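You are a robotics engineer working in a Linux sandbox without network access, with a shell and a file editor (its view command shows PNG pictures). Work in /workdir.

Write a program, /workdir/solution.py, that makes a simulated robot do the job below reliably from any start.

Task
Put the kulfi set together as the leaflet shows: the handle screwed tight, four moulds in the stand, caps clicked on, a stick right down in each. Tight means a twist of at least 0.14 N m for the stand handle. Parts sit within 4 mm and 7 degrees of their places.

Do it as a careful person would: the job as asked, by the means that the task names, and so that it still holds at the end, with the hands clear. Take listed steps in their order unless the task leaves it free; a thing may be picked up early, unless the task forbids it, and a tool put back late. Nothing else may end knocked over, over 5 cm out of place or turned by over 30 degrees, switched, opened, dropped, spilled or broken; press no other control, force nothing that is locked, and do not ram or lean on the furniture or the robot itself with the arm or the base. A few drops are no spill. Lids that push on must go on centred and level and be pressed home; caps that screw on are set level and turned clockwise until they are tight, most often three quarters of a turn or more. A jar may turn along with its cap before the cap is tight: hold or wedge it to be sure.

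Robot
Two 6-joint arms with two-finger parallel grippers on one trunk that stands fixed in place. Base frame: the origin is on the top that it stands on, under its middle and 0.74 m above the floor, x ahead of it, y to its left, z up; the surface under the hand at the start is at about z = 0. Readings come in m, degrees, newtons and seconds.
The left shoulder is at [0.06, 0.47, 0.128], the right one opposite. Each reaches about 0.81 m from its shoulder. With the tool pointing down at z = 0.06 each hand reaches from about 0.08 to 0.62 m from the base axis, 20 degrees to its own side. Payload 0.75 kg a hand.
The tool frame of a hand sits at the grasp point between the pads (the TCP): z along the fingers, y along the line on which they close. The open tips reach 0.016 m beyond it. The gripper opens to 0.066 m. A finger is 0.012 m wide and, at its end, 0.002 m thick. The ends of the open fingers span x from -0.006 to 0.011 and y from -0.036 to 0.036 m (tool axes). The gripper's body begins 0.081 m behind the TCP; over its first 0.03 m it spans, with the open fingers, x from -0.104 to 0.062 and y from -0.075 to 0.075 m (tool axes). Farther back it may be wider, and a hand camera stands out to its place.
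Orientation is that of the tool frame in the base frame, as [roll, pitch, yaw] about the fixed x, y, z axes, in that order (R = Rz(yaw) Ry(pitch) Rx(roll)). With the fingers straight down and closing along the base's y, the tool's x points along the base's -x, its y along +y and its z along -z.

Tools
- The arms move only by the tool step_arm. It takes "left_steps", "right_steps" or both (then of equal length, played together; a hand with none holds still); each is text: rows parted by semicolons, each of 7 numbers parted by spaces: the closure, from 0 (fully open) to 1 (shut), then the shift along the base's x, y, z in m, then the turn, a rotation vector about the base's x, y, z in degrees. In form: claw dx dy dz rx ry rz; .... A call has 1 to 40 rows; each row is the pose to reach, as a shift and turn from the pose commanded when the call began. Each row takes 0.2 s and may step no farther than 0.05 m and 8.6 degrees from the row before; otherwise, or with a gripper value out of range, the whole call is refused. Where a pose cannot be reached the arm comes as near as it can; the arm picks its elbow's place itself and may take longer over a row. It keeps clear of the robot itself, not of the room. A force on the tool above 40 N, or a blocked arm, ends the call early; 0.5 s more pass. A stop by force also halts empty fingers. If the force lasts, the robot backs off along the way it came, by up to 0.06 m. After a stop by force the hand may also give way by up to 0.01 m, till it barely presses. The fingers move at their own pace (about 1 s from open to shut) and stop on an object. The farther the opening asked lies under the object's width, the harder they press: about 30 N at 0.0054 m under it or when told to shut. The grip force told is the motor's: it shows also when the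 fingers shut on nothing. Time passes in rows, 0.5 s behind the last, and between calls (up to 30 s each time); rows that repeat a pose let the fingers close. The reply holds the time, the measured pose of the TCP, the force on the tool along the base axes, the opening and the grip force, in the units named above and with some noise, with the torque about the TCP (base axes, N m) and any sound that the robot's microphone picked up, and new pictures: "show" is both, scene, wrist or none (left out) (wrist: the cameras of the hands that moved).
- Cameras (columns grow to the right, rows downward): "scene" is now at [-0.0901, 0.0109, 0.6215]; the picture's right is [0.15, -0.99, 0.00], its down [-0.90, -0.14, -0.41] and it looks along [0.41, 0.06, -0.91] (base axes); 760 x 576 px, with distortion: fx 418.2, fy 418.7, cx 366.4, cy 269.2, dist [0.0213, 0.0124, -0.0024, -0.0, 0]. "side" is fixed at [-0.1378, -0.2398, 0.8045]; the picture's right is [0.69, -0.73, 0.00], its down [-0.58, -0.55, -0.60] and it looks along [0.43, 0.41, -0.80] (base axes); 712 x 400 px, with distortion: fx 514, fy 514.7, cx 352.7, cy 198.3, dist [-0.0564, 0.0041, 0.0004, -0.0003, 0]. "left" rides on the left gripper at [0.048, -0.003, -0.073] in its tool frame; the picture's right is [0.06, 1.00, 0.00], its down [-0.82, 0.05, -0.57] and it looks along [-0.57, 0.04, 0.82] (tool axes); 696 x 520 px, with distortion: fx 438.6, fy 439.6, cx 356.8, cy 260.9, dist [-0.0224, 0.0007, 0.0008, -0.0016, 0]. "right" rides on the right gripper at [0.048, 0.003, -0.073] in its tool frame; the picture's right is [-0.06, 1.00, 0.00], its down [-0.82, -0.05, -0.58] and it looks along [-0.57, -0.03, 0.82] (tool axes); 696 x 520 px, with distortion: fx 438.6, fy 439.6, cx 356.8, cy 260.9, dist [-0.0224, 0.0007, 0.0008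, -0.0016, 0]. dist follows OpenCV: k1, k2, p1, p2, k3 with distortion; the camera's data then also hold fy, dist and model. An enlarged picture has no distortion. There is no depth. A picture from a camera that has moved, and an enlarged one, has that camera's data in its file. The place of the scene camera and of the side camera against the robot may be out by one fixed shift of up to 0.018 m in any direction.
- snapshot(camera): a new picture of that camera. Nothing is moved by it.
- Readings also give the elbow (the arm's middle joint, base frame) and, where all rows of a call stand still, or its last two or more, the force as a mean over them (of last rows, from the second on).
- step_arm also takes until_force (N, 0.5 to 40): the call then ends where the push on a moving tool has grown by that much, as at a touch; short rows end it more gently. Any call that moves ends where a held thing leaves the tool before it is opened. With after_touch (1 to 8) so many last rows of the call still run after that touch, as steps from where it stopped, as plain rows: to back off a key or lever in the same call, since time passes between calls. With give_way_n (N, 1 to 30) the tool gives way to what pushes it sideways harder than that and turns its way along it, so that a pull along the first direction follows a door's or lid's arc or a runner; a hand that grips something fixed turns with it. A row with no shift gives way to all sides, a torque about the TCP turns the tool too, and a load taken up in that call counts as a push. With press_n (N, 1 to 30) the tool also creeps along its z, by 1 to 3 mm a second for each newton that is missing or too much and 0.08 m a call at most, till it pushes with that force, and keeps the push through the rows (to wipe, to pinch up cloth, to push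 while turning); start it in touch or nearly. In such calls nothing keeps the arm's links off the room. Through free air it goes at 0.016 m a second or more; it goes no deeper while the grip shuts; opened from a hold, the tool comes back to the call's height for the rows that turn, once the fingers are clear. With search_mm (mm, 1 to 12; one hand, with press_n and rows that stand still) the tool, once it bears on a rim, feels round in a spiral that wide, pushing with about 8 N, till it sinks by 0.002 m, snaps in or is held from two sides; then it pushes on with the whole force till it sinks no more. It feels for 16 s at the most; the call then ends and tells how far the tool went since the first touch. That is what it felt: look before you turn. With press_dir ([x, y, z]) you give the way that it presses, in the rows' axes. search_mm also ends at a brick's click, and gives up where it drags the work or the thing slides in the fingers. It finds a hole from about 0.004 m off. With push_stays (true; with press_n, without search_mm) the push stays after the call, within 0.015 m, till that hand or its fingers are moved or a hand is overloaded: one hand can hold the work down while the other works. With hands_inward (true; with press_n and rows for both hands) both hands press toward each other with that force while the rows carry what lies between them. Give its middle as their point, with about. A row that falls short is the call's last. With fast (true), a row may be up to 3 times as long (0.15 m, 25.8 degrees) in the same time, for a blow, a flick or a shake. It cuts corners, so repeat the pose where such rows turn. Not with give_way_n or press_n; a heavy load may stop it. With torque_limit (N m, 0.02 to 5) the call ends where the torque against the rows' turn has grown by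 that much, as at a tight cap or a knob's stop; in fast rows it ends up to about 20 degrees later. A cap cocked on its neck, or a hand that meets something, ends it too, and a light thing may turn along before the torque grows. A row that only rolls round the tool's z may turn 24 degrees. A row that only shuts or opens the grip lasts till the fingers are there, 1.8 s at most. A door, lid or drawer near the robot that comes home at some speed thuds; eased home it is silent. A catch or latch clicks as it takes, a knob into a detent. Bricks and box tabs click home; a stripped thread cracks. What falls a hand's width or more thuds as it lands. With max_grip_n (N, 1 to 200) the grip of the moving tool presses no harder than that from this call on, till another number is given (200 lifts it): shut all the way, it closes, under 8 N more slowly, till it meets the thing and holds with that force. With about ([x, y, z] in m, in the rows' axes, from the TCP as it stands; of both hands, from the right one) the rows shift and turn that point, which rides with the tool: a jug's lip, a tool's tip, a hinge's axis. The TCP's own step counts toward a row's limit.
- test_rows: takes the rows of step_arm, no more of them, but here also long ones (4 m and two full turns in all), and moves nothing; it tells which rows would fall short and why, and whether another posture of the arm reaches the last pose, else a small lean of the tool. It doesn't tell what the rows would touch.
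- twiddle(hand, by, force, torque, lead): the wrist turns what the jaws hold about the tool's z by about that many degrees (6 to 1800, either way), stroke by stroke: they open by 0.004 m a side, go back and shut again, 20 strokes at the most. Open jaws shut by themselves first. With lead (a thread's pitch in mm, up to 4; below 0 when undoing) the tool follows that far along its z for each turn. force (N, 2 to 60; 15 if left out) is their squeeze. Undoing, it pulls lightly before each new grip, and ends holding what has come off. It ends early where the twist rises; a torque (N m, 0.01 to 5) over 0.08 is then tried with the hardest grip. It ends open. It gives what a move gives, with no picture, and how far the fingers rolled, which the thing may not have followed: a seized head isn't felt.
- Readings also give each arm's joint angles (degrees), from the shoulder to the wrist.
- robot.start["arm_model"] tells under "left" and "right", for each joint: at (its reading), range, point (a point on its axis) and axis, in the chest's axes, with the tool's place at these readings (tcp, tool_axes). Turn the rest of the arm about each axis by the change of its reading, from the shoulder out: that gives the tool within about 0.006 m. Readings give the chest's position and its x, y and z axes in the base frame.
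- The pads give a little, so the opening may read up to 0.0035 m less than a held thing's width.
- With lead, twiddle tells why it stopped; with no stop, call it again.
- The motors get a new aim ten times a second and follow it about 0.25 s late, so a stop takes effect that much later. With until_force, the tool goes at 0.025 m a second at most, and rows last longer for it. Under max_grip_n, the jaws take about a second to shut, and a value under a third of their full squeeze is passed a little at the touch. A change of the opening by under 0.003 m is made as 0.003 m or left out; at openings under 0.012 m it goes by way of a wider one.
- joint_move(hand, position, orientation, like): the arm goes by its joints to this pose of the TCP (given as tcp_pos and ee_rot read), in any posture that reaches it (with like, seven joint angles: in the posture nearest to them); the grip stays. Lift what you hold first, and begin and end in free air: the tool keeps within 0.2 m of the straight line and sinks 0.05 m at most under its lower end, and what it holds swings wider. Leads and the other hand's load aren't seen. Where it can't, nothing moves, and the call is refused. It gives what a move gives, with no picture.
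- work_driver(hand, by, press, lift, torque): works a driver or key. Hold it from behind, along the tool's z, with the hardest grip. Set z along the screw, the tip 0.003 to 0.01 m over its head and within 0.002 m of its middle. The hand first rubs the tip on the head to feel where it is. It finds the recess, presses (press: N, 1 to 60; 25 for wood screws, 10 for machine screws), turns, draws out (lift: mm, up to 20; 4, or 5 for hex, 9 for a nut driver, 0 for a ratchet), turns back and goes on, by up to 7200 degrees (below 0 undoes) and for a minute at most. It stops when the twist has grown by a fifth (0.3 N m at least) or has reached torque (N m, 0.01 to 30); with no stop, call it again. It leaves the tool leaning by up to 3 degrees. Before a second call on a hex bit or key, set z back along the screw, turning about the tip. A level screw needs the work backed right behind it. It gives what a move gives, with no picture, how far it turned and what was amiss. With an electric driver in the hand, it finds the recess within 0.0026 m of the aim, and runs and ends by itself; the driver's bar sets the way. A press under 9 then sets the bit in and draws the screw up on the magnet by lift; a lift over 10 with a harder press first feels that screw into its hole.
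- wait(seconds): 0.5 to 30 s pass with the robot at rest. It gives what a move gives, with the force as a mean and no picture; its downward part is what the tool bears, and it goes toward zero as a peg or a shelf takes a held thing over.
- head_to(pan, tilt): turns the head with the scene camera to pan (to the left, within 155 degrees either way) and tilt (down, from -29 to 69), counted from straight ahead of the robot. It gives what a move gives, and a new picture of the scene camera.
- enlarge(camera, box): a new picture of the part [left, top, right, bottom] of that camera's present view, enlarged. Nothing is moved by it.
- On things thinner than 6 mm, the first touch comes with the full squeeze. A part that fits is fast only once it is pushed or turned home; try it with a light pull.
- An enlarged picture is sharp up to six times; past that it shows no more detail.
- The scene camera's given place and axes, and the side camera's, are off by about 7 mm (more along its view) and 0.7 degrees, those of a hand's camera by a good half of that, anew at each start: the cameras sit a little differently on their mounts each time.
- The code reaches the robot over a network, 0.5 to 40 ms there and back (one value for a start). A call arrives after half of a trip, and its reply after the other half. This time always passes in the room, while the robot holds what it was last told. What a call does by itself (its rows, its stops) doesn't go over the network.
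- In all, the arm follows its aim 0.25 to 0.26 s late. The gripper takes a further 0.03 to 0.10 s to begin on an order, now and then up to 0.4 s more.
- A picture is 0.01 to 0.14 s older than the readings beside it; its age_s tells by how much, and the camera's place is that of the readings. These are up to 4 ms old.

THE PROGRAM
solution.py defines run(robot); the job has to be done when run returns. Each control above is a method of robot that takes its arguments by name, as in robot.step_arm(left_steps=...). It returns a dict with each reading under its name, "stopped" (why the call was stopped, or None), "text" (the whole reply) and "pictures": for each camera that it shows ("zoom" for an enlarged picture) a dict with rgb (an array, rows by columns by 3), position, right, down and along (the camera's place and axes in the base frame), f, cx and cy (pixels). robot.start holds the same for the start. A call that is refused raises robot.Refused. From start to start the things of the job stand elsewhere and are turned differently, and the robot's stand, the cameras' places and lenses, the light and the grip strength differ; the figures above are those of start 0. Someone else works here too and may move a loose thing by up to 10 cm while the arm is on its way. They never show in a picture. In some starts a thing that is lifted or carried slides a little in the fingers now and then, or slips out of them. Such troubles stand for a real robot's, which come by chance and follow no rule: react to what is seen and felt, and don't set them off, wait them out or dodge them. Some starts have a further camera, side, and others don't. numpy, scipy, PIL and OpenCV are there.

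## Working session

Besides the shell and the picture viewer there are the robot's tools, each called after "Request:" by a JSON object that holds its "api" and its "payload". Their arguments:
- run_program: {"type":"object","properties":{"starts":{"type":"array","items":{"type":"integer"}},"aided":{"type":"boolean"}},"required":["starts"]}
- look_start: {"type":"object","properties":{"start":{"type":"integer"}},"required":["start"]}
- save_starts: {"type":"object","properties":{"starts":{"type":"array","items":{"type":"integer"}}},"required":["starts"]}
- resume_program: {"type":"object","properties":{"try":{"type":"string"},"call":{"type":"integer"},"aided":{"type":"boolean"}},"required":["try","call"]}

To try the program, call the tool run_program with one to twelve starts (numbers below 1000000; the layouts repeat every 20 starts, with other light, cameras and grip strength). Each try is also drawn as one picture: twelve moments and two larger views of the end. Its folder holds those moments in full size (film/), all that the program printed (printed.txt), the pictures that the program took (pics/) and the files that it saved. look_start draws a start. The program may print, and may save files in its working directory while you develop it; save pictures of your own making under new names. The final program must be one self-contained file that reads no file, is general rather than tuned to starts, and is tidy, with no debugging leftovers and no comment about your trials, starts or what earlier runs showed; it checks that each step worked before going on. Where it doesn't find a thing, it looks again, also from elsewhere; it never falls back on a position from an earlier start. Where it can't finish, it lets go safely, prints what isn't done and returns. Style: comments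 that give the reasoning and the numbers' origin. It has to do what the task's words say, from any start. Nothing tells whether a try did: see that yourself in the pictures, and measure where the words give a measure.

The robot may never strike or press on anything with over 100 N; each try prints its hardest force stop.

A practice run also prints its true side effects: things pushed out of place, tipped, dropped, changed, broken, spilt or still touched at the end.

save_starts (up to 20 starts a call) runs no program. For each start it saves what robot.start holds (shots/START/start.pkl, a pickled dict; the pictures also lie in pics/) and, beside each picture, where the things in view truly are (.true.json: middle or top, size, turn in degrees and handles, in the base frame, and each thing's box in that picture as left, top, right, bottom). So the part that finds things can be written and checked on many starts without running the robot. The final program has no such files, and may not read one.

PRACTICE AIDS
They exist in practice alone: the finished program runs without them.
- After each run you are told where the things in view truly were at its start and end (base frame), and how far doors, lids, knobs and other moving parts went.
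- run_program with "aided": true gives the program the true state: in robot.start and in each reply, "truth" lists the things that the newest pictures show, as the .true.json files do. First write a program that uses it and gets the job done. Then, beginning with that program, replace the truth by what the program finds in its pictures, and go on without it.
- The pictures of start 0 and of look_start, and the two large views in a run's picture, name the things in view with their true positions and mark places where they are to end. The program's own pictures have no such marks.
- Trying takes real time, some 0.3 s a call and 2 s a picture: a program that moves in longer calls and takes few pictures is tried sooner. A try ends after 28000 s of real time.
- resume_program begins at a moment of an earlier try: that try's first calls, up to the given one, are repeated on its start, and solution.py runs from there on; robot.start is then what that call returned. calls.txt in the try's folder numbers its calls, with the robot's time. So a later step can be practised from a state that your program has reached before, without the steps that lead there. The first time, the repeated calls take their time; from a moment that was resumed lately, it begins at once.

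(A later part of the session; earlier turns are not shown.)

```bash
cd /workdir && cat src/p7*
```

```text
# ---------------------------------------------------------------------------------------------
# Taking hold of parts and setting them down
# ---------------------------------------------------------------------------------------------

class Grip:
    """A hold across a part's axis at this height (mm), the fingers leaning by `tilt` from that axis.

    `pad` is the spot between the pads that is put on the axis. The hand looks before it grips, and
    withdraws afterwards, from `back` mm away.
    """

    def __init__(self, height, tilt, width, play=16, pad=(4.3, 0, 9), back=70):
        self.pad = np.array(pad) * MM
        self.in_hand = shift(self.pad) @ inv(pose(hand_axes(0, tilt * DEG), height * MM * Z))
        self.width, self.opening = width * MM, min((width + play) * MM, OPEN)
        self.back = shift(-back * MM * Z)
        self.axial = tilt == 0
        self.by_tips = pad[2] > 12
        self.spoilt = False     # set on a hold that is no good for putting the part into its seat

    def tool(self, T, near):
        """The tool's pose for a part at T. The part is round: of all sides, the one nearest to `near`."""
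        R = (inv(T) @ near @ self.in_hand)[:3, :3]
        return T @ spin(np.arctan2(R[1, 0] - R[0, 1], R[0, 0] + R[1, 1])) @ inv(self.in_hand)


# Straight down on the knob, on the wrist's own axis, so that rolling the hand turns the handle.
KNOB = Grip(111, 0, 27.4, pad=(0, 0, 0), back=35)
# Grips with steep tilts serve to right a part that has fallen over.
GRIPS = {'handle': [KNOB, Grip(111, 20, 27.4), Grip(111, 45, 27.4), Grip(80, 60, 10), Grip(70, 90, 10)],
         'mould': [Grip(72, 30, 39), Grip(72, 45, 39), Grip(62, 60, 37), Grip(62, 75, 37), Grip(50, 90, 34), Grip(44, 135, 33)],
         'cap': [Grip(12.3, tilt, 47.6, play=13) for tilt in (20, 35, 50)]
         + [Grip(7, tilt, 47.6, play=13) for tilt in (-135, 142)],
         'stick': [Grip(120, tilt, 5) for tilt in (45, 60, 75)]
         + [Grip(height, tilt, 5, play=11, pad=(x, 0, z)) for height, tilt, x, z in (
             (118, 90, 4.3, 13), (118, 65, 2, 14), (90, 90, 4.3, 13), (67, 90, 4.3, 13))]}
# The fingertips' lower corners on a cap's top, one each side of its boss.
PRESSES = [Grip(14, tilt, 27, play=0, pad=(9.3, 0, 15), back=50) for tilt in (15, 30, 45)]
RING_GRIPS = [Grip(48, tilt, 44.6) for tilt in (20, 40)]
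LIFT = 45 * MM                  # frees a stick from its hole, 32 mm deep, and a mould from its cradle


class Hands(Cell):
    def stance(self, arm, T, grip, lift=LIFT, spare=()):
        """The best side from which to hold a part at T, to lift or lower it: the cost and the tool's pose."""
        if stands_up(T) and grip in GRIPS['stick'] and grip.by_tips and lift == LIFT:
            return np.inf, None
        # A part that lies is taken from above, or nearly so.
        spins = np.arange(0, 360, 10) if abs(T[2, 2]) > 0.6 else np.array([0, -20, 20, -40, 40])
        spins = spins * DEG + (0 if stands_up(T) else heading_of(-T[2, :3]) - heading_of(grip.in_hand[2, :3]))

        def cost(tool):
            lowest = lifted(tool, 2.5 * MM * grip.by_tips)      # these fingertips are meant to touch down
            rate = self.room.rate(arm, [tool @ grip.back, lowest, lifted(tool, lift)], grip.opening, spare)
            thin = grip.width < 6 * MM and stands_up(T)
            return rate + self.poor_view(arm, T, tool, lift) if thin and rate < np.inf else rate

        tools = [T @ spin(angle) @ inv(grip.in_hand) for angle in spins]
        return min(((cost(tool), tool) for tool in tools), key=first)

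    def poor_view(self, arm, T, tool, lift):
        """The cost of other sticks in line with this one, and of hiding a lifted stick's tip from the head."""
        in_line = sum(abs(place(inv(tool), stick.centre())[1]) < 15 * MM for stick in self.room.all('stick')
                      if not stick.arm and 25 * MM < np.linalg.norm(stick.T[:3, 3] - T[:3, 3]) < 0.11)
        if lift == LIFT:
            return 1.5 * in_line
        centres, radii = arm.balls(arm.reach(lifted(tool, lift)), 0)
        tip, eye = lifted(T, lift)[:3, 3], self.head.whole.T[:3, 3]
        ray = tip + np.outer(np.arange(30, 330, 8) * MM, unit(eye - tip))
        free = min((cdist(ray, centres[0]) - radii).min(), self.room.distance(ray).min())
        return 0.5 * in_line + 8 * np.clip(1 - free / (12 * MM), 0, 1)

    def sight(self, arm, part, turns=(0,)):
        """A resting part's pose as this hand's camera sees it."""
        view, others = arm.look(), self.room.besides(part)
        trust = belief(6 * MM, 2 * MM, 2 * DEG, 8 * DEG, pivot=part.centre() - part.T[:3, 3])
        slid = search(view, part.shape, [part.T @ spin(turn * DEG) for turn in turns], 50, others)
        T, share, _ = max((fit([view], part.shape, T, trust, others=others, blurs=(8, 6, 4, 3, 2, 1.5, 1))
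                           for T in [part.T] + slid[:2]), key=evidence)
        note('sight', part.kind, round(share, 2), gs(part.T, T))
        if share < 0.5:
            part.seat = None
            raise self.doubt(part, f'the {part.kind} is not where it was')
        return T

    def approach(self, arm, part, grip):
        """Brings the open fingers up to a grip, looking on the way; returns the tool's pose for it."""
        arm.jaws(grip.opening)
        for _ in range(3):
            cost, tool = self.stance(arm, part.T, grip, spare=[part])
            if cost == np.inf:
                break
            self.go(arm, arm.reach(tool @ grip.back))
            for back in (grip.back, shift(-22 * MM * Z)):
                if back is not grip.back:
                    arm.way_out = tool @ grip.back
                    arm.glide(tool @ back)
                was = part.centre()
                part.T = self.sight(arm, part)
                tool = grip.tool(part.T, tool)
                if np.linalg.norm(part.centre() - was) > 8 * MM:
                    self.withdraw(arm)
                    break
            else:
                arm.glide(tool @ shift(-10 * MM * Z), 0.03)
                arm.settle(tool @ shift(-10 * MM * Z), grip.pad)
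                return tool
        raise self.doubt(part, f'the {arm.side} hand cannot get at the {part.kind}')

    def withdraw(self, arm):
        way_out, arm.way_out = arm.way_out, None
        if way_out is not None:
            arm.glide(way_out)

    def close_in(self, arm, tool, grip, part):
        """Goes the last bit to a grip and shuts the fingers on it."""
        arm.glide(tool, 0.02)
        if grip.by_tips:
            # Something this thin is only caught with the fingertips right down on what it lies on.
            arm.press(7, tool)
            arm.relax()
        else:
            arm.settle(tool, grip.pad, 1.5 * MM)
        if np.linalg.norm(place(tool, grip.pad) - place(arm.tool(), grip.pad)) > 6 * MM:
            raise self.doubt(part, f'the fingers are blocked on their way to the {part.kind}')
        arm.jaws(0)
        note('gripped', part.kind, arm.opening(), gs(tool, arm.tool()))
        # The pads give, so the opening may read up to 3.5 mm less than the width.
        if not max(grip.width - 5 * MM, 1.2 * MM) < arm.opening() < grip.width + 3 * MM:
            closed_to = arm.opening()
            arm.jaws(grip.opening)
            raise self.doubt(part, f'the fingers closed to {closed_to / MM:.0f} mm on the {part.kind}')

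    def take(self, arm, part, grip):
        self.close_in(arm, self.approach(arm, part, grip), grip, part)
        arm.held, part.arm, part.grip, part.seat = part, arm, copy.copy(grip), None
        # The pads have drawn the part, or the hand, onto their middle plane.
        T = inv(arm.tool()) @ part.T
        on_axis = T[:3, 3] + (grip.pad - T[:3, 3]) @ T[:3, 2] * T[:3, 2]
        part.grip.in_hand = (shift(on_axis * (1, 0, 1)) @ pose(swing(T[:3, 2], T[:3, 2] * (1, 0, 1)))
                             @ shift(-on_axis) @ T)
        gripped = arm.tool()
        arm.way_out = lifted(gripped, LIFT)
        self.withdraw(arm)
        self.inspect(arm)
        if part.grip.spoilt:
            arm.glide(gripped, 0.03)
            self.let_go(arm)
            raise Trouble(f'the {part.kind} cannot be made out in the fingers')

    def holds(self, arm):
        return arm.held is not None and arm.opening() > 0.25 * arm.held.grip.width

    def inspect(self, arm):
        """Measures how the part lies in the hand, for it may have slid."""
        part, tool = arm.held, arm.tool()
        if not self.holds(arm):
            raise Trouble(f'the {part.kind} has slipped from the fingers')
        view, expected, pad = arm.look(), tool @ part.grip.in_hand, place(tool, part.grip.pad)
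        # Between flat pads a part can only slide in their plane and turn about their normal.
        trust = belief(3 * MM, 0.7 * MM, 1 * DEG, 5 * DEG, tool[:3, [2, 0, 1]], pad - expected[:3, 3])
        fits = [fit([view], part.shape, expected, trust, blurs=(*wide, 3, 2, 1.5))[:2] for wide in ((), (12, 8, 6, 4))]
        # If it is not plainly there, it is sought near by, and then as far off as the pads can hold it.
        for enough, drops, turns in ((0.68, (-14, -7, 0, 7), (-14, 0, 14)),
                                     (0.58, range(-28, 15, 7), range(-70, 71, 14))):
            if max(fits, key=second)[1] < enough:
                slid = [shift(drop * MM * expected[:3, 2]) @ expected for drop in drops]
                slid = [turned_about(pad, turn * DEG * tool[:3, 1]) @ T for T in slid for turn in turns]
                tried = [fit([view], part.shape, T, trust, blurs=(8, 6, 4, 3, 2, 1.5)) for T in slid]
                fits += [(T, share - 0.05) for T, share, _ in tried]
        T, share = max(fits, key=second)
        note('in hand', part.kind, round(share, 2), gs(part.grip.in_hand, inv(tool) @ T), arm.opening())
        part.grip.spoilt |= share < 0.45
        part.T = expected if share < 0.45 else T
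        part.grip.in_hand = inv(tool) @ part.T

    def carry(self, arm, goal, hover):
        """Takes the held part to this height above its goal."""
        cost, tool = self.stance(arm, goal, arm.held.grip, hover)
        if cost == np.inf:
            raise Trouble(f'the {arm.held.kind} lies badly in the fingers')
        self.go(arm, arm.reach(lifted(tool, hover)))

    def lower(self, arm, goal, entry, axis=Z):
        """Lowers the held part from `entry` above its goal till it bears; False if it is stopped short.

        The arm is soft, so a stage of 16 mm can't press with more than about 10 N.
        """
        grip = arm.held.grip
        tool, foot = grip.tool(goal, arm.tool()), grip.in_hand[:3, 3]
        arm.glide(shift(entry * axis) @ tool, 0.03)
        arm.settle(shift(entry * axis) @ tool, foot)
        for height in np.linspace(entry, 3 * MM, int(entry / (16 * MM)) + 2)[1:]:
            arm.glide(shift(height * axis) @ tool, 0.02)
            note('down', round(height / MM), gs(shift(height * axis) @ tool, arm.tool()))
            if place(arm.tool(), foot)[2] - goal[2, 3] > height + 8 * MM:
                return False
        arm.press(8, shift(3 * MM * axis) @ tool)
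        arm.relax()
        note('landed', gs(tool, arm.tool()))
        return place(arm.tool(), foot)[2] - goal[2, 3] < 6.7 * MM

    def let_go(self, arm):
        part, grip = arm.held, arm.held.grip
        part.T = arm.tool() @ grip.in_hand
        arm.held = part.arm = part.grip = None
        arm.way_out = arm.tool() @ grip.back
        arm.jaws(grip.opening)
        self.withdraw(arm)

    def set_down(self, arm, goal):
        """Puts the held part on the bare table, to be taken up by another grip or the other hand."""
        part = arm.held
        self.carry(arm, goal, LIFT)
        arm.way_out = arm.tool()
        self.inspect(arm)
        self.lower(arm, goal, 14 * MM)
        self.let_go(arm)
        part.T = self.sight(arm, part)
```

```bash
cd /workdir && cat src/p8*
```

```text
# ---------------------------------------------------------------------------------------------
# The job
# ---------------------------------------------------------------------------------------------

# Heights above its seat (mm): at which a part's foot is 4 to 6 mm short of the stud, ring, rim or
# hole that it has to meet, and at which it hovers for a look before that.
ENTRY = {'handle': 13, 'mould': 56, 'cap': 15, 'stick': 101}
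HOVER = {'handle': 30, 'mould': 65, 'cap': 38, 'stick': 109}
RELAY = 6       # what setting a part down on the way costs, on the scale of Room.rate


class Job(Hands):
    def work(self):
        """Works until a fresh look shows everything in place, or setbacks come with no progress between."""
        setbacks, least_left = 0, np.inf
        while setbacks < 10:
            try:
                self.take_stock()
                if not self.left_to_do():
                    return
                kind = next(iter(self.left_to_do()))
                for _ in range(24):
                    self.next_step(kind)
                    if kind not in self.left_to_do():
                        break
            except Trouble as trouble:
                print(f'Looking again: {trouble}.')
                note('TROUBLE', trouble); tell_truth(self)
            left = sum(self.left_to_do().values())
            setbacks, least_left = 0 if left < least_left else setbacks + 1, min(left, least_left)
        self.give_up()

    def left_to_do(self):
        left = {kind: len(seats) - sum(part.seat is not None and (part.fast or kind in ('mould', 'stick'))
                                       for part in self.room.all(kind)) for kind, seats in SEATS.items()}
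        return {kind: count for kind, count in left.items() if count}

    def clear_hands(self):
        """Takes both hands out of the work; a part that is still held comes along."""
        for arm in self.arms:
            if arm.held:
                arm.jaws(0)     # if the part is gone, the fingers now shut
            if arm.held and not self.holds(arm):
                self.room.parts.remove(arm.held)
                arm.held = None
            if arm.way_out is not None and not arm.held and arm.closure == 1:
                arm.jaws(arm.opening() + 14 * MM)
            self.withdraw(arm)
        for arm in self.arms:
            self.park(arm)

    def take_stock(self):
        if self.head is None:
            self.begin()
        self.clear_hands()
        self.survey()
        if not self.calibrated:
            self.calibrate()
            self.survey()
        compare(self); checkpoint(self, f"{STATE['n']}")

    def give_up(self):
        try:
            for arm in self.arms:
                if self.holds(arm):
                    rests = [shift(spot) @ T for spot in self.free_spots() for T in LIES[arm.held.kind][::3]]
                    self.set_down(arm, min(rests, key=lambda T: self.stance(arm, T, arm.held.grip)[0]))
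            self.clear_hands()
        except Trouble as trouble:
            print(f'Stopping here: {trouble}.')
        print('Not done:', ', '.join(f'{count} x {kind}' for kind, count in self.left_to_do().items()) or 'the last check')

    def next_step(self, kind):
        room = self.room
        held = next((arm.held for arm in self.arms if arm.held), None)
        stray = next((part for part in room.parts if part.stray), None)
        loose = next((part for part in room.all(kind) if part.seat is not None and not part.fast), None)
        if held:
            self.bring(held.kind)
        elif stray:
            self.examine(stray)
        elif kind == 'handle' and not any(self.reaches_knob(arm, room.stand.T) for arm in self.arms):
            self.drag_stand()
        elif kind == 'handle' and loose:
            self.screw(loose)
        elif kind == 'cap' and loose:
            self.click(loose)
        elif all(part.seat is not None for part in room.all(kind)):
            self.look_around(kind)
        else:
            self.bring(kind)
        checkpoint(self, f"{STATE['n']}")

    # -- planning

    def free_spots(self):
        """A few places on the bare table, with room round them and near to both arms."""
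        spots = self.room.ground()
        spots = spots[(spots[:, 2] == 0) & (spots[:, 0] > 0.115)]
        merit = (4 * self.room.distance(spots + 10 * MM * Z, table=False).clip(max=0.075)
                 - cdist(spots, [arm.shoulder for arm in self.arms]).max(axis=1))
        chosen = []
        for _ in range(3):
            chosen.append(spots[merit.argmax()])
            merit[np.linalg.norm(spots - chosen[-1], axis=1) < 60 * MM] = -np.inf
        return chosen

    def plan(self, kind):
        """The cheapest way to get one more part of this kind into a seat, if need be by way of the table.

        Returns the cost and the first move: part, its pose, arm and grip, then a seat or a pose on the table.
        """
        room = self.room
        parts = [part for part in room.all(kind) if part.seat is None]
        held = [part for part in parts if part.arm]
        # What lies askew on the stand is in the way of the rest.
        parts = held or [part for part in parts if np.hypot(*(part.centre() - room.stand.centre())[:2]) < 76 * MM] or parts
        holds = list(itertools.product(self.arms, GRIPS[kind])) + [(part.arm, part.grip) for part in held]

        def costs(T, holds, lift=LIFT, spare=()):
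            return {(arm, grip): self.stance(arm, T, grip, lift, spare)[0] for arm, grip in holds}

        onward = dict.fromkeys(holds, (np.inf, None))

        def offer(costs, extra, goal):
            for hold, cost in costs.items():
                onward[hold] = min(onward[hold], (cost + extra, goal), key=first)

        fit_to_seat = [(arm, grip) for arm, grip in holds if (grip.axial or kind != 'handle') and not grip.spoilt]
        for seat in room.free_seats(kind):
            offer(costs(room.seat_pose(kind, seat), fit_to_seat, HOVER[kind] * MM, parts if len(parts) == 1 else ()), 0, seat)
        if held:
            starts = [(part, part.T, {(part.arm, part.grip): 0}) for part in held]
        else:
            # A stick is the same at both ends.
            flipped = [(part, part.T @ lying(135, -90)) for part in parts if kind == 'stick' and not stands_up(part.T)]
            starts = [(part, T, costs(T, holds, spare=[part])) for part, T in [(part, part.T) for part in parts] + flipped]

        def best():
            return min(((cost + onward[hold][0], part, T, *hold, onward[hold][1])
                        for part, T, options in starts for hold, cost in options.items()), key=first)

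        if best()[0] > 2 * RELAY:
            rests = [shift(spot - place(T, SHAPES[kind].middle) * (1, 1, 0)) @ T
                     for spot in self.free_spots() for T in each_way(RESTS[kind], range(0, 360, 30))]
            for T, options in 2 * [(T, costs(T, holds)) for T in rests]:
                offer(options, RELAY + min(cost + onward[hold][0] for hold, cost in options.items()), T)
        return best()

    def bring(self, kind):
        cost, part, T, arm, grip, goal = self.plan(kind)
        note('PLAN', kind, round(cost, 1), ps(T), arm.side, round(np.degrees(np.arccos(-grip.in_hand[2, 2]))), goal if isinstance(goal, int) else goal is not None and ps(goal))
        if cost == np.inf:
            raise Trouble(f'no hand can bring a {kind} to the stand')
        if not arm.held:
            part.T = T
            self.take(arm, part, grip)
        if isinstance(goal, int):
            self.put_in(arm, goal)
        else:
            self.set_down(arm, goal)

    # -- the steps

    def put_in(self, arm, seat):
        part, room = arm.held, self.room
        hover = HOVER[part.kind] * MM
        self.carry(arm, room.seat_pose(part.kind, seat), hover)
        above, snaps = arm.tool(), self.link.snaps
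        for misses in range(4):
            arm.way_out = above
            self.inspect(arm)
            if part.grip.spoilt:
                raise Trouble(f'the {part.kind} cannot be made out in the fingers')
            goal = self.aim(arm, seat)
            # After a miss, the same aim would miss again.
            aside = shift(room.random.normal(size=3) * (1, 1, 0) * min(misses, 1.5) * MM)
            if self.lower(arm, aside @ goal, ENTRY[part.kind] * MM, goal[:3, 2]):
                break
            self.withdraw(arm)
        else:
            part.grip.spoilt = True
            raise Trouble(f'the {part.kind} does not go in')
        self.let_go(arm)
        # Now and then a cap snaps home as it is set down, and then it needs no other check.
        part.fast = part.kind == 'cap' and self.link.snaps > snaps
        if not part.fast:
            part.T = self.sight(arm, part)
            note('placed', gs(goal, part.T))
            if not part.sits_on(goal):
                raise Trouble(f'the {part.kind} sits askew')
        part.seat, part.T = seat, room.seat_pose(part.kind, seat)

    def aim(self, arm, seat):
        """Where the held part has to go. Part and target are taken from one camera, whose errors so cancel."""
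        part, room = arm.held, self.room
        if part.kind == 'handle':
            T = self.sight(arm, room.stand)
            room.move_stand(on_table(T))
            return shift(place(T, 63 * MM * Z) - 9 * MM * Z)
        if part.kind == 'cap':
            return self.sight(arm, room.on_seat('mould', seat)) @ shift(78 * MM * Z)
        if part.kind == 'mould':
            self.watch_stand()
            return room.seat_pose('mould', seat)
        # The hand's camera does not see a stick's tip, but the head does.
        cap, tool = room.on_seat('cap', seat), arm.tool()
        view = self.head_view(place(cap.T, 40 * MM * Z), 45 * MM)
        blurs = (14, 10, 7, 5, 3, 2, 1.5)
        trust = belief(4 * MM, 0.1 * MM, 1 * DEG, 1 * DEG)
        T, share, _ = fit([view], CAP, cap.T, trust, others=room.besides(cap), blurs=blurs)
        note('cap by head', round(share, 2), gs(cap.T, T))
        if share < 0.5:
            raise Trouble('the stand is not where it was')
        hole, foot = place(T, 15 * MM * Z), room.seat_pose('stick', seat)[:3, 3]
        pad = place(tool, part.grip.pad) - part.T[:3, 3]
        trust = belief(2 * MM, 2 * MM, 0.5 * DEG, 3 * DEG, tool[:3, [2, 0, 1]], pad) + belief(1, 1.5 * MM, 1, 1)
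        turned = [turned_about(part.T[:3, 3] + pad, a * DEG * tool[:3, 1]) @ part.T for a in (0, -3, 3, -6, 6)]
        T, share, _ = max((fit([view], STICK, T, trust, part.T, room.besides(part), blurs) for T in turned), key=second)
        note('stick by head', round(share, 2), gs(part.T, T))
        if share > 0.5:
            part.T, part.grip.in_hand = T, inv(tool) @ T
        return pose(swing(Z, hole - foot), foot)

    def best_hold(self, part, grips):
        cost, arm, grip = min(((self.stance(arm, part.T, grip, spare=[part])[0], arm, grip)
                               for arm in self.arms for grip in grips), key=first)
        if cost == np.inf:
            raise Trouble(f'no hand can get at the {part.kind}')
        return arm, grip

    def click(self, cap):
        """Presses a cap home with the fingertips, harder step by step, until it is heard to snap."""
        arm, grip = self.best_hold(cap, PRESSES)
        snaps = self.link.snaps
        tool = self.approach(arm, cap, grip)
        arm.glide(lifted(tool, 4 * MM), 0.02)
        arm.settle(lifted(tool, 4 * MM), grip.pad)
        for force in range(12, 37, 4):
            reply = arm.press(force, tool)
            note('press', force, gs(tool, arm.tool()), reply['stopped'], extra(reply), reply[arm.side + '_contact_force'])
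            if self.link.snaps > snaps or reply['stopped'] or tool[2, 3] - arm.tool()[2, 3] > 9 * MM:
                break
        arm.relax()
        self.withdraw(arm)
        if self.link.snaps > snaps:
            cap.fast, cap.T = True, self.room.seat_pose('cap', cap.seat)
        else:
            self.pull(cap)

    def pull(self, cap):
        """Lifts a cap that was not heard to snap. If its mould comes along, it is fast and goes back."""
        room, seat = self.room, cap.seat
        mould, home = room.on_seat('mould', seat), room.seat_pose('cap', seat)
        arm, grip = self.best_hold(cap, GRIPS['cap'])
        self.take(arm, cap, grip)
        view, others = arm.look(), room.besides(mould)
        stays, comes = (recognise(view, MOULD, T, others, 2 * MM).share for T in (mould.T, cap.T @ inv(home) @ mould.T))
        note('pull', round(stays, 2), round(comes, 2))
        if comes > stays:
            self.lower(arm, home, LIFT - 5 * MM)
            self.let_go(arm)
            cap.seat, cap.fast, cap.T = seat, True, home

    def reaches_knob(self, arm, stand):
        """Whether the hand can come straight down on the handle, with some reach to spare."""
        towards = heading_of(stand[:3, 3] - arm.shoulder)
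        return arm.solve(pose(hand_axes(towards, 0), stand[:3, 3] + 0.225 * Z)) is not None

    def screw(self, handle):
        """Turns the handle by strokes of 300 degrees, some five in all, until the twist rises."""
        room = self.room
        arm = min(self.arms, key=lambda arm: self.stance(arm, handle.T, KNOB, 0, [handle])[0])
        arm.glide(self.approach(arm, handle, KNOB), 0.02)
        for stroke in range(12):
            arm.roll(-160 * DEG)
            idle = arm.roll(-148 * DEG)     # the wrist's own friction
            stand = self.sight(arm, room.stand, range(0, 90, 6))
            room.move_stand(on_table(stand))
            self.close_in(arm, KNOB.tool(shift(stand[:3, 3] + 56 * MM * Z), arm.tool()), KNOB, handle)
            # Bearing down keeps the stand from turning along; much harder, the fingers slide down the knob.
            force, twists = np.clip(2 * stroke - 2, 8, 14), []
            for angle in range(-125, 151, 25):
                twists.append(arm.roll(angle * DEG, force) - idle)
                # 0.14 N m is asked for; the reading is good to some hundredths.
                handle.fast = len(twists) > 1 and min(twists[-2:]) > 0.2
                if handle.fast:
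                    break
            note('stroke', stroke, idle, np.round(twists, 2), ps(stand))
            arm.relax()
            arm.jaws(KNOB.opening)
            if handle.fast:
                room.move_stand(on_table(self.sight(arm, room.stand, range(0, 90, 6))))
                handle.T = room.seat_pose('handle', 0)
                arm.way_out = arm.tool() @ KNOB.back
                return self.withdraw(arm)
        raise Trouble('the handle does not get tight')

    def drag_stand(self):
        """Slides the stand by one of its rings, by as little as brings its stud under a hand."""
        room, stand = self.room, self.room.stand
        offsets = sorted(itertools.product(range(-120, 121, 15), range(-120, 121, 15), [0]), key=np.linalg.norm)
        for offset in np.array(offsets) * MM:
            way = np.concatenate([place(stand.T, STAND.skin) + t * offset for t in (0.25, 0.5, 0.75, 1)])
            if (any(self.reaches_knob(arm, shift(offset - 8 * MM * unit(offset)) @ stand.T) for arm in self.arms)
                    and room.distance(way, [stand, *room.seated()], table=False).min() > 4 * MM):
                break
        else:
            raise Trouble('there is no free place for the stand within reach')
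        rings = [stand.T @ shift([x * MM, y * MM, 0]) for x, y in RINGS]
        cost, tool, arm, grip = min(((*self.stance(arm, T, grip, 0), arm, grip) for arm in self.arms
                                     for grip in RING_GRIPS for T in rings), key=first)
        if cost == np.inf:
            raise Trouble('no hand can get at the stand')
        arm.jaws(grip.opening)
        self.go(arm, arm.reach(tool @ grip.back))
        self.watch_stand()
        arm.way_out = tool @ grip.back
        self.close_in(arm, tool, grip, stand)
        start = arm.tool()
        arm.way_out = None
        try:
            arm.glide(shift(offset) @ start, 0.03)
        finally:
            room.move_stand(on_table(arm.tool() @ inv(start) @ stand.T))
            arm.way_out = arm.tool() @ grip.back
        arm.relax()
        arm.jaws(grip.opening)
        self.withdraw(arm)
        self.watch_stand()


def run(robot):
    Job(robot).work()
```

```bash
cd /workdir && cat dev/lg.sh dev/drill.sh dev/res.sh dev/full.sh; cat dev/harness.py; ls runs/025_start139; wc -l runs/025_start139/printed.txt
```

```text
#!/bin/bash
# lg.sh run from to kindregex : condensed log
python3 - "$@" <<'P'
import sys,re
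run,a,b=sys.argv[1],int(sys.argv[2]),int(sys.argv[3]); k=sys.argv[4] if len(sys.argv)>4 else 'xxx'
for l in open(f'/workdir/runs/{run}/log.txt'):
    n=int(l[1:].split()[0])
    if not a<=n<=b or re.search(r'checkpoint|hinted|vs truth|\] down |calibration',l): continue
    if re.search(r'\] (seek|searched|rejected|seated)',l) and not (re.search(k,l) and re.search('stray|searched|rejected|seek.* [0-3] ',l)): continue
    if '] truth' in l:
        l=l.split('truth')[0]+'truth '+' '.join(m.replace(' ','') for m in re.findall(r"\('(?:%s)', .*?\)"%k,l))+'\n'
    print(l[:230].rstrip())
P
#!/bin/bash
cat > /workdir/solution.py <<G
import sys; sys.path.insert(0,'/workdir/dev')
from harness import *
def run(robot):
    job = Job(Rec(robot)); n = int(os.getcwd().split('start')[-1].split('/')[0])
    kind = ['handle', 'mould', 'cap', 'stick'][n % 4]
    drill(job, kind, 3, n, kind == 'handle')
    job.work()
G
#!/bin/bash
# res.sh run call : writes a solution.py that goes on from that checkpoint
cat > /workdir/solution.py <<F
import sys; sys.path.insert(0,'/workdir/dev')
from harness import *
def run(robot):
    restore('/workdir/runs/$1/ck_$2.pkl', Rec(robot)).work()
F
#!/bin/bash
cat > /workdir/solution.py <<F
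import sys; sys.path.insert(0,'/workdir/dev')
from harness import *
def run(robot):
    Job(Rec(robot)).work()
F
# development harness: loads src/p*.py into this module, adds logging, overlays and checkpoints
import sys, os, glob, pickle, time, json, traceback
for _f in sorted(glob.glob('/workdir/src/p*.py')): exec(compile(open(_f).read(), _f, 'exec'), globals())
np.set_printoptions(suppress=True, linewidth=200, precision=4)
STATE = {'n': 0, 't': 0, 'k': 0, 'truth': {}, 'overlay': True}
LOG = open('log.txt', 'w') if 'runs' in os.getcwd() or os.environ.get('DEVLOG') else open(os.devnull, 'w')
def note(*a):
    print(f"[{STATE['n']} {STATE['t']:.0f}s]", *a, file=LOG, flush=True)
def ps(T):
    return f"({T[0,3]*1e3:.1f},{T[1,3]*1e3:.1f},{T[2,3]*1e3:.1f}) z({np.degrees(T[0,2]):.1f},{np.degrees(T[1,2]):.1f},{T[2,2]:.2f})"
def gs(A, B):
    g = gap(A, B); return f"{(g[:3]*1e3).round(1)}mm {np.degrees(g[3:]).round(1)}deg"
class Rec:
    def __init__(s, robot): s.r = robot; s.start = robot.start; s.Refused = robot.Refused; s.calls = open('detail.txt', 'w'); s.all = open('all.pkl', 'wb')
    def __getattr__(s, name):
        def call(**k):
            r = getattr(s.r, name)(**k); STATE['n'] += 1; STATE['t'] = r.get('time_s', STATE['t'])
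            if r.get('truth'): STATE['truth'] = r['truth']
            pickle.dump((name, k, {a: b for a, b in r.items() if a != 'pictures'}), s.all); s.all.flush()
            side = k.get('hand') or ('left' if 'left_steps' in k else 'right' if 'right_steps' in k else None)
            kk = {a: (b.count(';') + 1 if a.endswith('_steps') else b) for a, b in k.items()}
            extra = [l for l in r.get('text', '').split('\n') if l and not l.startswith(('left_', 'right_', 'time_s', 'chest', 'head pan')) and 'joints allow' not in l]
            print(STATE['n'], STATE['t'], name, kk, r.get('stopped') or '', *([r[side + x] for x in ('_tcp_pos', '_contact_force', '_ft_torque', '_gripper_width')] if side and 'left_tcp_pos' in r else []), extra if name not in ('snapshot', 'enlarge') else '', file=s.calls, flush=True)
            return r
        return call
def draw(view, items, name=None, crop=True):
    im = np.clip(view.rgb, 0, 255).astype(np.uint8)[..., ::-1].copy(); im[view.masked > 0] //= 2
    for shape, T, colour in items:
        for u, v in view.outline(shape, T)[1]: cv2.circle(im, (int(u * 4), int(v * 4)), 3, colour, -1, cv2.LINE_AA, 2)
    if name: os.makedirs('ov', exist_ok=True); cv2.imwrite(f'ov/{name}.jpg', im)
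    return im
_fit = fit
def fit(views, shape, T, trust, expected=None, others=(), *a, **k):
    result = _fit(views, shape, T, trust, expected, others, *a, **k); R, share, _ = result
    if STATE['overlay'] and max(v.size[0] for v in views) < 1000:
        kind = next((n for n, s in SHAPES.items() if s is shape), 'wires'); STATE['k'] += 1
        for i, v in enumerate(views): draw(v, [(shape, T if expected is None else expected, (255, 0, 0)), (shape, R, (0, 255, 0))], f"{STATE['n']:04d}_{STATE['k']:03d}{'abc'[i]}_{kind}_{int(share*100)}")
    return result
class _P(pickle.Pickler):
    def persistent_id(s, o):
        if isinstance(o, Rec): return 'robot'
        if isinstance(o, (Turned, Wires)): return next((n for n, v in globals().items() if v is o), None)
def _vstate(v): return {**v.__dict__, 'maps': {}, 'rgb': v.rgb.clip(0, 255).astype(np.uint8)}
def _vset(v, d): v.__dict__.update(d); v.rgb = v.rgb.astype(np.float32)
View.__getstate__, View.__setstate__ = _vstate, _vset
def checkpoint(job, name):
    if job.earlier is not None and job.earlier.dtype != np.uint8: job.earlier = job.earlier.clip(0, 255).round().astype(np.uint8)
    with open(f'ck_{name}.pkl', 'wb') as f: _P(f).dump((job, STATE['n']))
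    note('checkpoint', name)
def restore(path, robot=None):
    class U(pickle.Unpickler):
        def persistent_load(s, pid): return robot if pid == 'robot' else globals()[pid]
    job, STATE['n'] = U(open(path, 'rb')).load()
    job.__dict__.setdefault('doubts', [])
    for a in job.arms:
        if not hasattr(a, 'command'): a.command = a.undrooped(a.joints()) + a.slack
    return job
def true_parts(things):
    out = []
    for t in things:
        kind = {'kulfi stand': 'stand', 'kulfi mould': 'mould', 'mould cap': 'cap', 'kulfi stick': 'stick', 'stand handle': 'handle'}.get(t['name'])
        if not kind: continue
        R = rot(t['yaw'] * DEG * Z) @ rot((-90 * DEG if t['tilt'] > 60 else 0) * X)
        out.append(Part(kind, pose(R, t['centre']) @ shift(-SHAPES[kind].middle)))
    return out

_pano = Head.panorama
def _panorama(self):
    v = _pano(self); n = STATE['n']
    cv2.imwrite(f'pano{n}.png', np.clip(v.rgb[..., ::-1], 0, 255).astype(np.uint8)); pickle.dump((v.f, v.c, v.T), open(f'pano{n}.pkl', 'wb'))
    return v
Head.panorama = _panorama
def compare(c):
    c.link.call('snapshot', camera='scene'); pickle.dump(STATE['truth'], open(f"truth{STATE['n']}.pkl", 'wb'))
    out = []
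    for t in true_parts(STATE['truth']):
        P = c.room.all(t.kind)
        d = min(([round(x * 1e3) for x in p.centre() - t.centre()] for p in P), key=np.linalg.norm) if P else None
        out.append(f'{t.kind}{d}')
    note('vs truth', ' '.join(out), {k: len(c.room.all(k)) for k in COUNTS})

def extra(r): return [l for l in r.get('text', '').split('\n') if l and not l.startswith(('left_', 'right_', 'time_s', 'chest', 'head pan')) and 'joints allow' not in l]
def zoom(c, point, r, name):
    v = c.head_view(point, r); draw(v, [], f"{STATE['n']:04d}_{name}"); return v

def tell_truth(c):
    c.link.call('snapshot', camera='scene')
    note('truth', [(t['name'].split()[-1], [round(x * 1e3) for x in t['centre']], t.get('tilt'), t.get('yaw')) for t in STATE['truth'] if 'cloth' not in t['name']], [a.opening() for a in c.arms])

def drill(job, kind, count, seed, deaf=False):
    """lets parts of this kind fall on their way"""
    rng = np.random.default_rng(seed); left = [count, deaf, False]
    _travel, _carry, _call = Arm.travel, Hands.carry, Link.call
    def fall(arm):
        left[0] -= 1; left[2] = False; note('DROP', kind, ps(arm.tool() @ arm.held.grip.in_hand))
        arm.jaws(min(OPEN, arm.held.grip.width + 8 * MM)); arm.jaws(0); raise Trouble('drill')
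    def carry(s, arm, goal, hover):
        if arm.held.kind == kind and left[0] > 0 and rng.random() < 0.75:
            if rng.random() < 0.3: fall(arm)
            left[2] = True
        _carry(s, arm, goal, hover)
    def travel(arm, corners, *a, **k):
        if not (left[2] and arm.held): return _travel(arm, corners, *a, **k)
        u = rng.uniform(0.05, 1) * len(corners); i = int(u); way = [arm.joints(), *corners]
        _travel(arm, [*corners[:i], way[i] + (u - i) * (way[i + 1] - way[i])]); fall(arm)
    def call(s, *a, **k):
        n = s.snaps; r = _call(s, *a, **k)
        if left[1] and s.snaps > n: s.snaps = n; left[1] = False; note('DEAF')
        return r
    Arm.travel, Hands.carry, Link.call = travel, carry, call
all.pkl
calls.txt
ck_1021.pkl
ck_1028.pkl
ck_1037.pkl
ck_1044.pkl
ck_1082.pkl
ck_111.pkl
ck_220.pkl
ck_229.pkl
ck_253.pkl
ck_276.pkl
ck_303.pkl
ck_324.pkl
ck_351.pkl
ck_360.pkl
ck_383.pkl
ck_400.pkl
ck_422.pkl
ck_437.pkl
ck_461.pkl
ck_474.pkl
ck_495.pkl
ck_511.pkl
ck_520.pkl
ck_548.pkl
ck_555.pkl
ck_581.pkl
ck_588.pkl
ck_595.pkl
ck_622.pkl
ck_646.pkl
ck_653.pkl
ck_660.pkl
ck_669.pkl
ck_67.pkl
ck_704.pkl
ck_731.pkl
ck_738.pkl
ck_747.pkl
ck_769.pkl
ck_777.pkl
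ck_784.pkl
ck_792.pkl
ck_816.pkl
ck_823.pkl
ck_831.pkl
ck_840.pkl
ck_867.pkl
ck_874.pkl
ck_883.pkl
ck_89.pkl
ck_893.pkl
ck_912.pkl
ck_919.pkl
ck_929.pkl
ck_938.pkl
ck_967.pkl
ck_974.pkl
ck_984.pkl
ck_991.pkl
detail.txt
film
film.png
log.txt
ov
pano1020.pkl
pano1020.png
pano1073.pkl
pano1073.png
pano1081.pkl
pano1081.png
pano11.pkl
pano11.png
pano228.pkl
pano228.png
pano359.pkl
pano359.png
pano519.pkl
pano519.png
pano547.pkl
pano547.png
pano580.pkl
pano580.png
pano645.pkl
pano645.png
pano66.pkl
pano66.png
pano730.pkl
pano730.png
pano768.pkl
pano768.png
pano815.pkl
pano815.png
pano866.pkl
pano866.png
pano911.pkl
pano911.png
pano966.pkl
pano966.png
pics
printed.txt
solution.py
truth1021.pkl
truth1082.pkl
truth229.pkl
truth360.pkl
truth520.pkl
truth548.pkl
truth581.pkl
truth646.pkl
truth67.pkl
truth731.pkl
truth769.pkl
truth816.pkl
truth867.pkl
truth912.pkl
truth967.pkl
15 runs/025_start139/printed.txt
```

```bash
cd /workdir && dev/lg.sh 025_start139 700 790 'stick|stand'; sed -n '745,770p' runs/025_start139/detail.txt | cut -c1-260
```

```text
[701 1222s] landed [ 1.7 -1.1  0. ]mm [-0.5 -0.4 -0.4]deg
[704 1225s] sight stick 0.82 [ 0.3 -0.5 -0.1]mm [ 0.4 -1.2  0.4]deg
[704 1225s] placed [ 2.9 -2.7 -0.1]mm [  1.4  -1.7 -56.4]deg
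[704 1225s] PLAN stick 2.8 (247.4,15.9,2.2) z(-28.2,49.8,0.00) left 65 3
[710 1250s] sight stick 0.78 [-0.   0.   0.2]mm [0.5 0.3 0.4]deg
[712 1251s] sight stick 0.75 [-1.4 -0.9 -0.3]mm [ 0.2  0.1 -1. ]deg
[718 1259s] gripped stick 0.0 [-2.5 -1.6  3.7]mm [-0.5 -0.1 -0.6]deg
[719 1260s] TROUBLE the fingers closed to 0 mm on the stick
[720 1260s] truth ('stand',[302,74,32],0,-107.0) ('stick',[207,75,2],90,29.0) ('stick',[327,29,76],2,-77.0) ('stick',[257,50,75],3,112.0) ('stick',[300,-267,6],90,85.0)
[730 1274s] seek stick (246.4,15.2,3.1) z(-28.6,49.7,0.01) None stray
[730 1274s] seek stick (344.3,-266.2,19.9) z(-56.7,6.2,-0.09) None stray
[737 1291s] examined stick 0.84 (246.4,15.2,3.1) z(-28.6,49.7,0.01) (180.8,132.3,1.1) z(28.2,-49.9,0.01) [0.214  0.0735 0.0017]
[738 1291s] truth ('stand',[302,74,32],0,-107.0) ('stick',[207,75,2],90,29.0) ('stick',[327,29,76],2,-77.0) ('stick',[257,50,75],3,112.0) ('stick',[300,-267,6],90,85.0)
[746 1314s] examined stick 0.7 (344.3,-266.2,19.9) z(-56.7,6.2,-0.09) (375.4,-270.5,23.7) z(-56.7,5.0,-0.12) [ 0.3087 -0.2646  0.0157]
[747 1314s] truth ('stand',[302,74,32],0,-107.0) ('stick',[207,75,2],90,29.0) ('stick',[327,29,76],2,-77.0) ('stick',[257,50,75],3,112.0) ('stick',[300,-267,6],90,85.0)
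[747 1314s] PLAN stick 4.5 (241.9,-258.7,7.6) z(56.7,-5.0,0.12) right 45 3
[750 1327s] sight stick 0.79 [ 5.7 -2.9 -0.1]mm [0.  0.3 0.6]deg
[752 1329s] sight stick 0.77 [-2.2  0.  -0.3]mm [ 0.2  2.1 -0. ]deg
[755 1334s] gripped stick 0.0027 [-0.3  1.1  1.4]mm [0.1 0.1 0.1]deg
[757 1335s] in hand stick 0.67 [-6.3 -1.8  7. ]mm [ 0.7 -2.9 -0.6]deg 0.0027
[758 1340s] TROUBLE the right arm was stopped: stopped in row 14 (right hand): the held thing left the tool; the commanded pose is now the measured one
[759 1340s] truth ('stand',[298,102,32],0,-98.0) ('stick',[206,75,2],90,28.0) ('stick',[324,70,77],25,-46.0) ('stick',[257,72,75],3,121.0) ('stick',[294,-215,2],90,-82.0)
[768 1346s] searched stand 0.72/1178 (304.5,102.2,0.8) z(-0.5,0.0,1.00) 0.72/1178 (304.6,102.3,0.8) z(-0.5,0.0,1.00) 0.71/1180 (304.6,102.2,0.8) z(-0.5,-0.0,1.00) 0.71/1173 (304.7,102.3,0.6) z(-0.5,-0.0,1.00) 0.51/1215 (279.4,93.6
[768 1346s] seek stick (180.5,133.7,1.7) z(27.3,-50.4,0.01) None stray
[768 1346s] searched stick 0.92/86 (180.5,133.7,1.7) z(27.3,-50.4,0.01) 0.79/93 (183.3,5.9,6.3) z(54.6,9.5,0.25) 0.78/97 (190.8,7.1,5.9) z(46.1,8.9,0.57) 0.76/96 (211.7,10.4,5.4) z(46.0,8.9,0.57) 0.78/88 (186.6,6.3,4.9) z(27.8,6.5
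[768 1346s] seek stick (183.3,5.9,6.3) z(54.6,9.5,0.25) None stray
[768 1346s] seek stick (211.7,10.4,5.4) z(46.0,8.9,0.57) None stray
[776 1378s] examined stick 0.82 (180.5,133.7,1.7) z(27.3,-50.4,0.01) (245.3,15.0,1.9) z(-27.4,50.3,0.00) [0.213  0.0743 0.002 ]
[777 1378s] truth ('stand',[298,102,32],0,-98.0) ('stick',[206,75,2],90,28.0) ('stick',[324,70,77],25,-46.0) ('stick',[257,72,75],3,121.0) ('stick',[294,-215,2],90,-82.0)
[783 1399s] examined stick 0.76 (183.3,5.9,6.3) z(54.6,9.5,0.25) (182.4,6.4,11.9) z(56.5,8.8,0.06) [0.249  0.0167 0.016 ]
[784 1399s] truth ('stand',[298,102,32],0,-98.0) ('stick',[206,75,2],90,28.0) ('stick',[324,70,77],25,-46.0) ('stick',[257,72,75],3,121.0) ('stick',[294,-215,2],90,-82.0)
745 1313.5 step_arm {'right_steps': 3}  [0.146, -0.3011, 0.1059] [0.9, 0.2, 3.8] [-0.11, -0.05, 0.07] 0.0654 []
746 1313.5 snapshot {'camera': 'right'}  
747 1313.5 snapshot {'camera': 'scene'}  
748 1322.0 step_arm {'right_steps': 3}  [0.1459, -0.3017, 0.1056] [1.5, 0.4, 2.6] [0.06, 0.12, 0.08] 0.0211 []
749 1327.3 step_arm {'right_steps': 23}  [0.4051, -0.2763, 0.0938] [-10.8, -4.7, -0.1] [0.02, -0.21, 0.07] 0.0211 []
750 1327.3 snapshot {'camera': 'right'}  
751 1329.2 step_arm {'right_steps': 6}  [0.3832, -0.2764, 0.0539] [1.8, 0.7, 3.2] [-0.18, 0.11, -0.07] 0.0211 []
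752 1329.2 snapshot {'camera': 'right'}  
753 1330.9 step_arm {'right_steps': 5}  [0.3728, -0.275, 0.0383] [1.9, 1.1, 3.0] [-0.16, 0.06, 0.0] 0.0211 []
754 1332.2 step_arm {'right_steps': 4}  [0.3667, -0.2738, 0.0317] [10.1, 3.7, -2.7] [-0.14, 0.08, 0.02] 0.0211 []
755 1333.6 step_arm {'right_steps': 3}  [0.3665, -0.2734, 0.0323] [9.4, 3.9, 0.0] [-0.07, 0.1, 0.14] 0.0027 []
756 1335.3 step_arm {'right_steps': 6}  [0.3648, -0.2748, 0.0726] [0.1, -0.2, -7.7] [-0.03, -0.21, 0.1] 0.0027 []
757 1335.3 snapshot {'camera': 'right'}  
758 1339.8 step_arm {'right_steps': 32} stopped in row 14 (right hand): the held thing left the tool; the commanded pose is now the measured one [0.3463, -0.1391, 0.1953] [1.7, 1.8, 2.0] [-0.06, 0.07, 0.02] 0.0 ['stopped in row 14 (right hand): the held thing 
759 1339.8 snapshot {'camera': 'scene'}  
760 1341.0 step_arm {'right_steps': 3}  [0.3463, -0.1391, 0.1953] [1.4, 1.5, 1.0] [-0.08, 0.04, 0.05] 0.0 []
761 1345.8 step_arm {'right_steps': 21}  [0.2815, -0.5255, 0.2771] [5.5, -0.6, 4.5] [-0.04, 0.05, -0.1] 0.0 []
762 1346.5 joint_move {'hand': 'right', 'position': [0.2819702853321701, -0.5256112198974855, 0.28148791537456685], 'orientation': [177.81585710060125, -2.4066304016587377, 166.04853195215586], 'like': [-15.89238996103403, -22.152172203386037, 0.0, 102.0786794
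763 1346.5 enlarge {'camera': 'scene', 'box': [0, 95, 274, 302]}  
764 1346.5 enlarge {'camera': 'scene', 'box': [0, 274, 274, 481]}  
765 1346.5 enlarge {'camera': 'scene', 'box': [243, 95, 517, 302]}  
766 1346.5 enlarge {'camera': 'scene', 'box': [243, 274, 517, 481]}  
767 1346.5 enlarge {'camera': 'scene', 'box': [486, 95, 760, 302]}  
768 1346.5 enlarge {'camera': 'scene', 'box': [486, 274, 760, 481]}  
769 1346.5 snapshot {'camera': 'scene'}  
770 1365.1 step_arm {'left_steps': 22}  [0.2011, 0.2375, 0.1082] [2.4, 0.0, 2.8] [0.05, 0.09, -0.01] 0.0657 []
```

```bash
cd /workdir && ls runs/025_start139/pics | grep -n scene | sed -n '1,200p' | tr '\n' ' ' | cut -c1-1500; echo; cat runs/025_start139/printed.txt; sed -n '745,762p' runs/025_start139/calls.txt | cut -c1-200
```

```text
5:000_scene.json 6:000_scene.png 9:007_scene.json 10:007_scene.png 69:084_scene.json 70:084_scene.png 77:1007_scene.json 78:1007_scene.png 93:1017_scene.json 94:1017_scene.png 99:1024_scene.json 100:1024_scene.png 105:1034_scene.json 106:1034_scene.png 111:1041_scene.json 112:1041_scene.png 123:1057_scene.json 124:1057_scene.png 125:1061_scene.json 126:1061_scene.png 139:1071_scene.json 140:1071_scene.png 145:1078_scene.json 146:1078_scene.png 151:1087_scene.json 152:1087_scene.png 157:1094_scene.json 158:1094_scene.png 171:1113_scene.json 172:1113_scene.png 185:1124_scene.json 186:1124_scene.png 199:1132_scene.json 200:1132_scene.png 205:1136_scene.json 206:1136_scene.png 251:264_scene.json 252:264_scene.png 323:402_scene.json 324:402_scene.png 401:568_scene.json 402:568_scene.png 409:586_scene.json 410:586_scene.png 423:596_scene.json 424:596_scene.png 429:603_scene.json 430:603_scene.png 437:619_scene.json 438:619_scene.png 451:629_scene.json 452:629_scene.png 457:636_scene.json 458:636_scene.png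 463:643_scene.json 464:643_scene.png 483:685_scene.json 484:685_scene.png 497:695_scene.json 498:695_scene.png 503:702_scene.json 504:702_scene.png 509:709_scene.json 510:709_scene.png 515:718_scene.json 516:718_scene.png 533:770_scene.json 534:770_scene.png 547:781_scene.json 548:781_scene.png 553:788_scene.json 554:788_scene.png 559:797_scene.json 560:797_scene.png 567:809_scene.json 568:809_scene.png 581:819_scene.json 582:819_scene.png 587:827_scene.json 588:827_scene.png 593:

Looking again: drill.
Looking again: drill.
Looking again: drill.
Looking again: the fingers closed to 0 mm on the stick.
Looking again: the right arm was stopped: stopped in row 14 (right hand): the held thing left the tool; the commanded pose is now the measured one.
Looking again: the fingers closed to 0 mm on the stick.
Looking again: the fingers closed to 0 mm on the stick.
Looking again: the right hand cannot get at the stick.
Looking again: the fingers closed to 0 mm on the stick.
Looking again: the stand is not where it was.
Looking again: the right arm was stopped: stopped in row 7 (right hand): the held thing left the tool; the commanded pose is now the measured one.
Looking again: the stand is not where it was.
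Looking again: the mould tray is not to be seen.
Looking again: the stand is not where it was.
Not done: 3 x stick
745 1313.5 s step_arm
746 1313.5 s snapshot
747 1316.6 s snapshot
748 1322.0 s step_arm
749 1327.3 s step_arm
750 1327.3 s snapshot
751 1329.2 s step_arm
752 1329.2 s snapshot
753 1330.9 s step_arm
754 1332.2 s step_arm
755 1333.6 s step_arm
756 1335.3 s step_arm
757 1335.4 s snapshot
758 1339.8 s step_arm
759 1339.8 s snapshot
760 1341.0 s step_arm
761 1345.8 s step_arm
762 1346.5 s joint_move
```

```bash
cd /workdir && ls runs/025_start139/pics | grep -E '^(7[6-9][0-9]|8[0-3][0-9])_.*png' | tr '\n' ' '; python3 - <<'P'
import cv2, numpy as np
a=cv2.imread('/workdir/runs/025_start139/pano730.png'); b=cv2.imread('/workdir/runs/025_start139/pano768.png')
print(a.shape)
im=np.vstack([a[250:900,300:1900],b[250:900,300:1900]])
cv2.imwrite('/workdir/m.png',im)
P
```

```text
760_left.png 762_left.png 770_scene.png 775_zoom.png 776_zoom.png 777_zoom.png 778_zoom.png 779_zoom.png 780_zoom.png 781_scene.png 784_left.png 787_left.png 788_scene.png 793_right.png 796_right.png 797_scene.png 800_right.png 802_right.png 807_right.png 809_scene.png 813_zoom.png 814_zoom.png 815_zoom.png 816_zoom.png 817_zoom.png 818_zoom.png 819_scene.png 822_left.png 826_left.png 827_scene.png 830_left.png 833_left.png 834_scene.png 837_left.png (1036, 2128, 3)
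```

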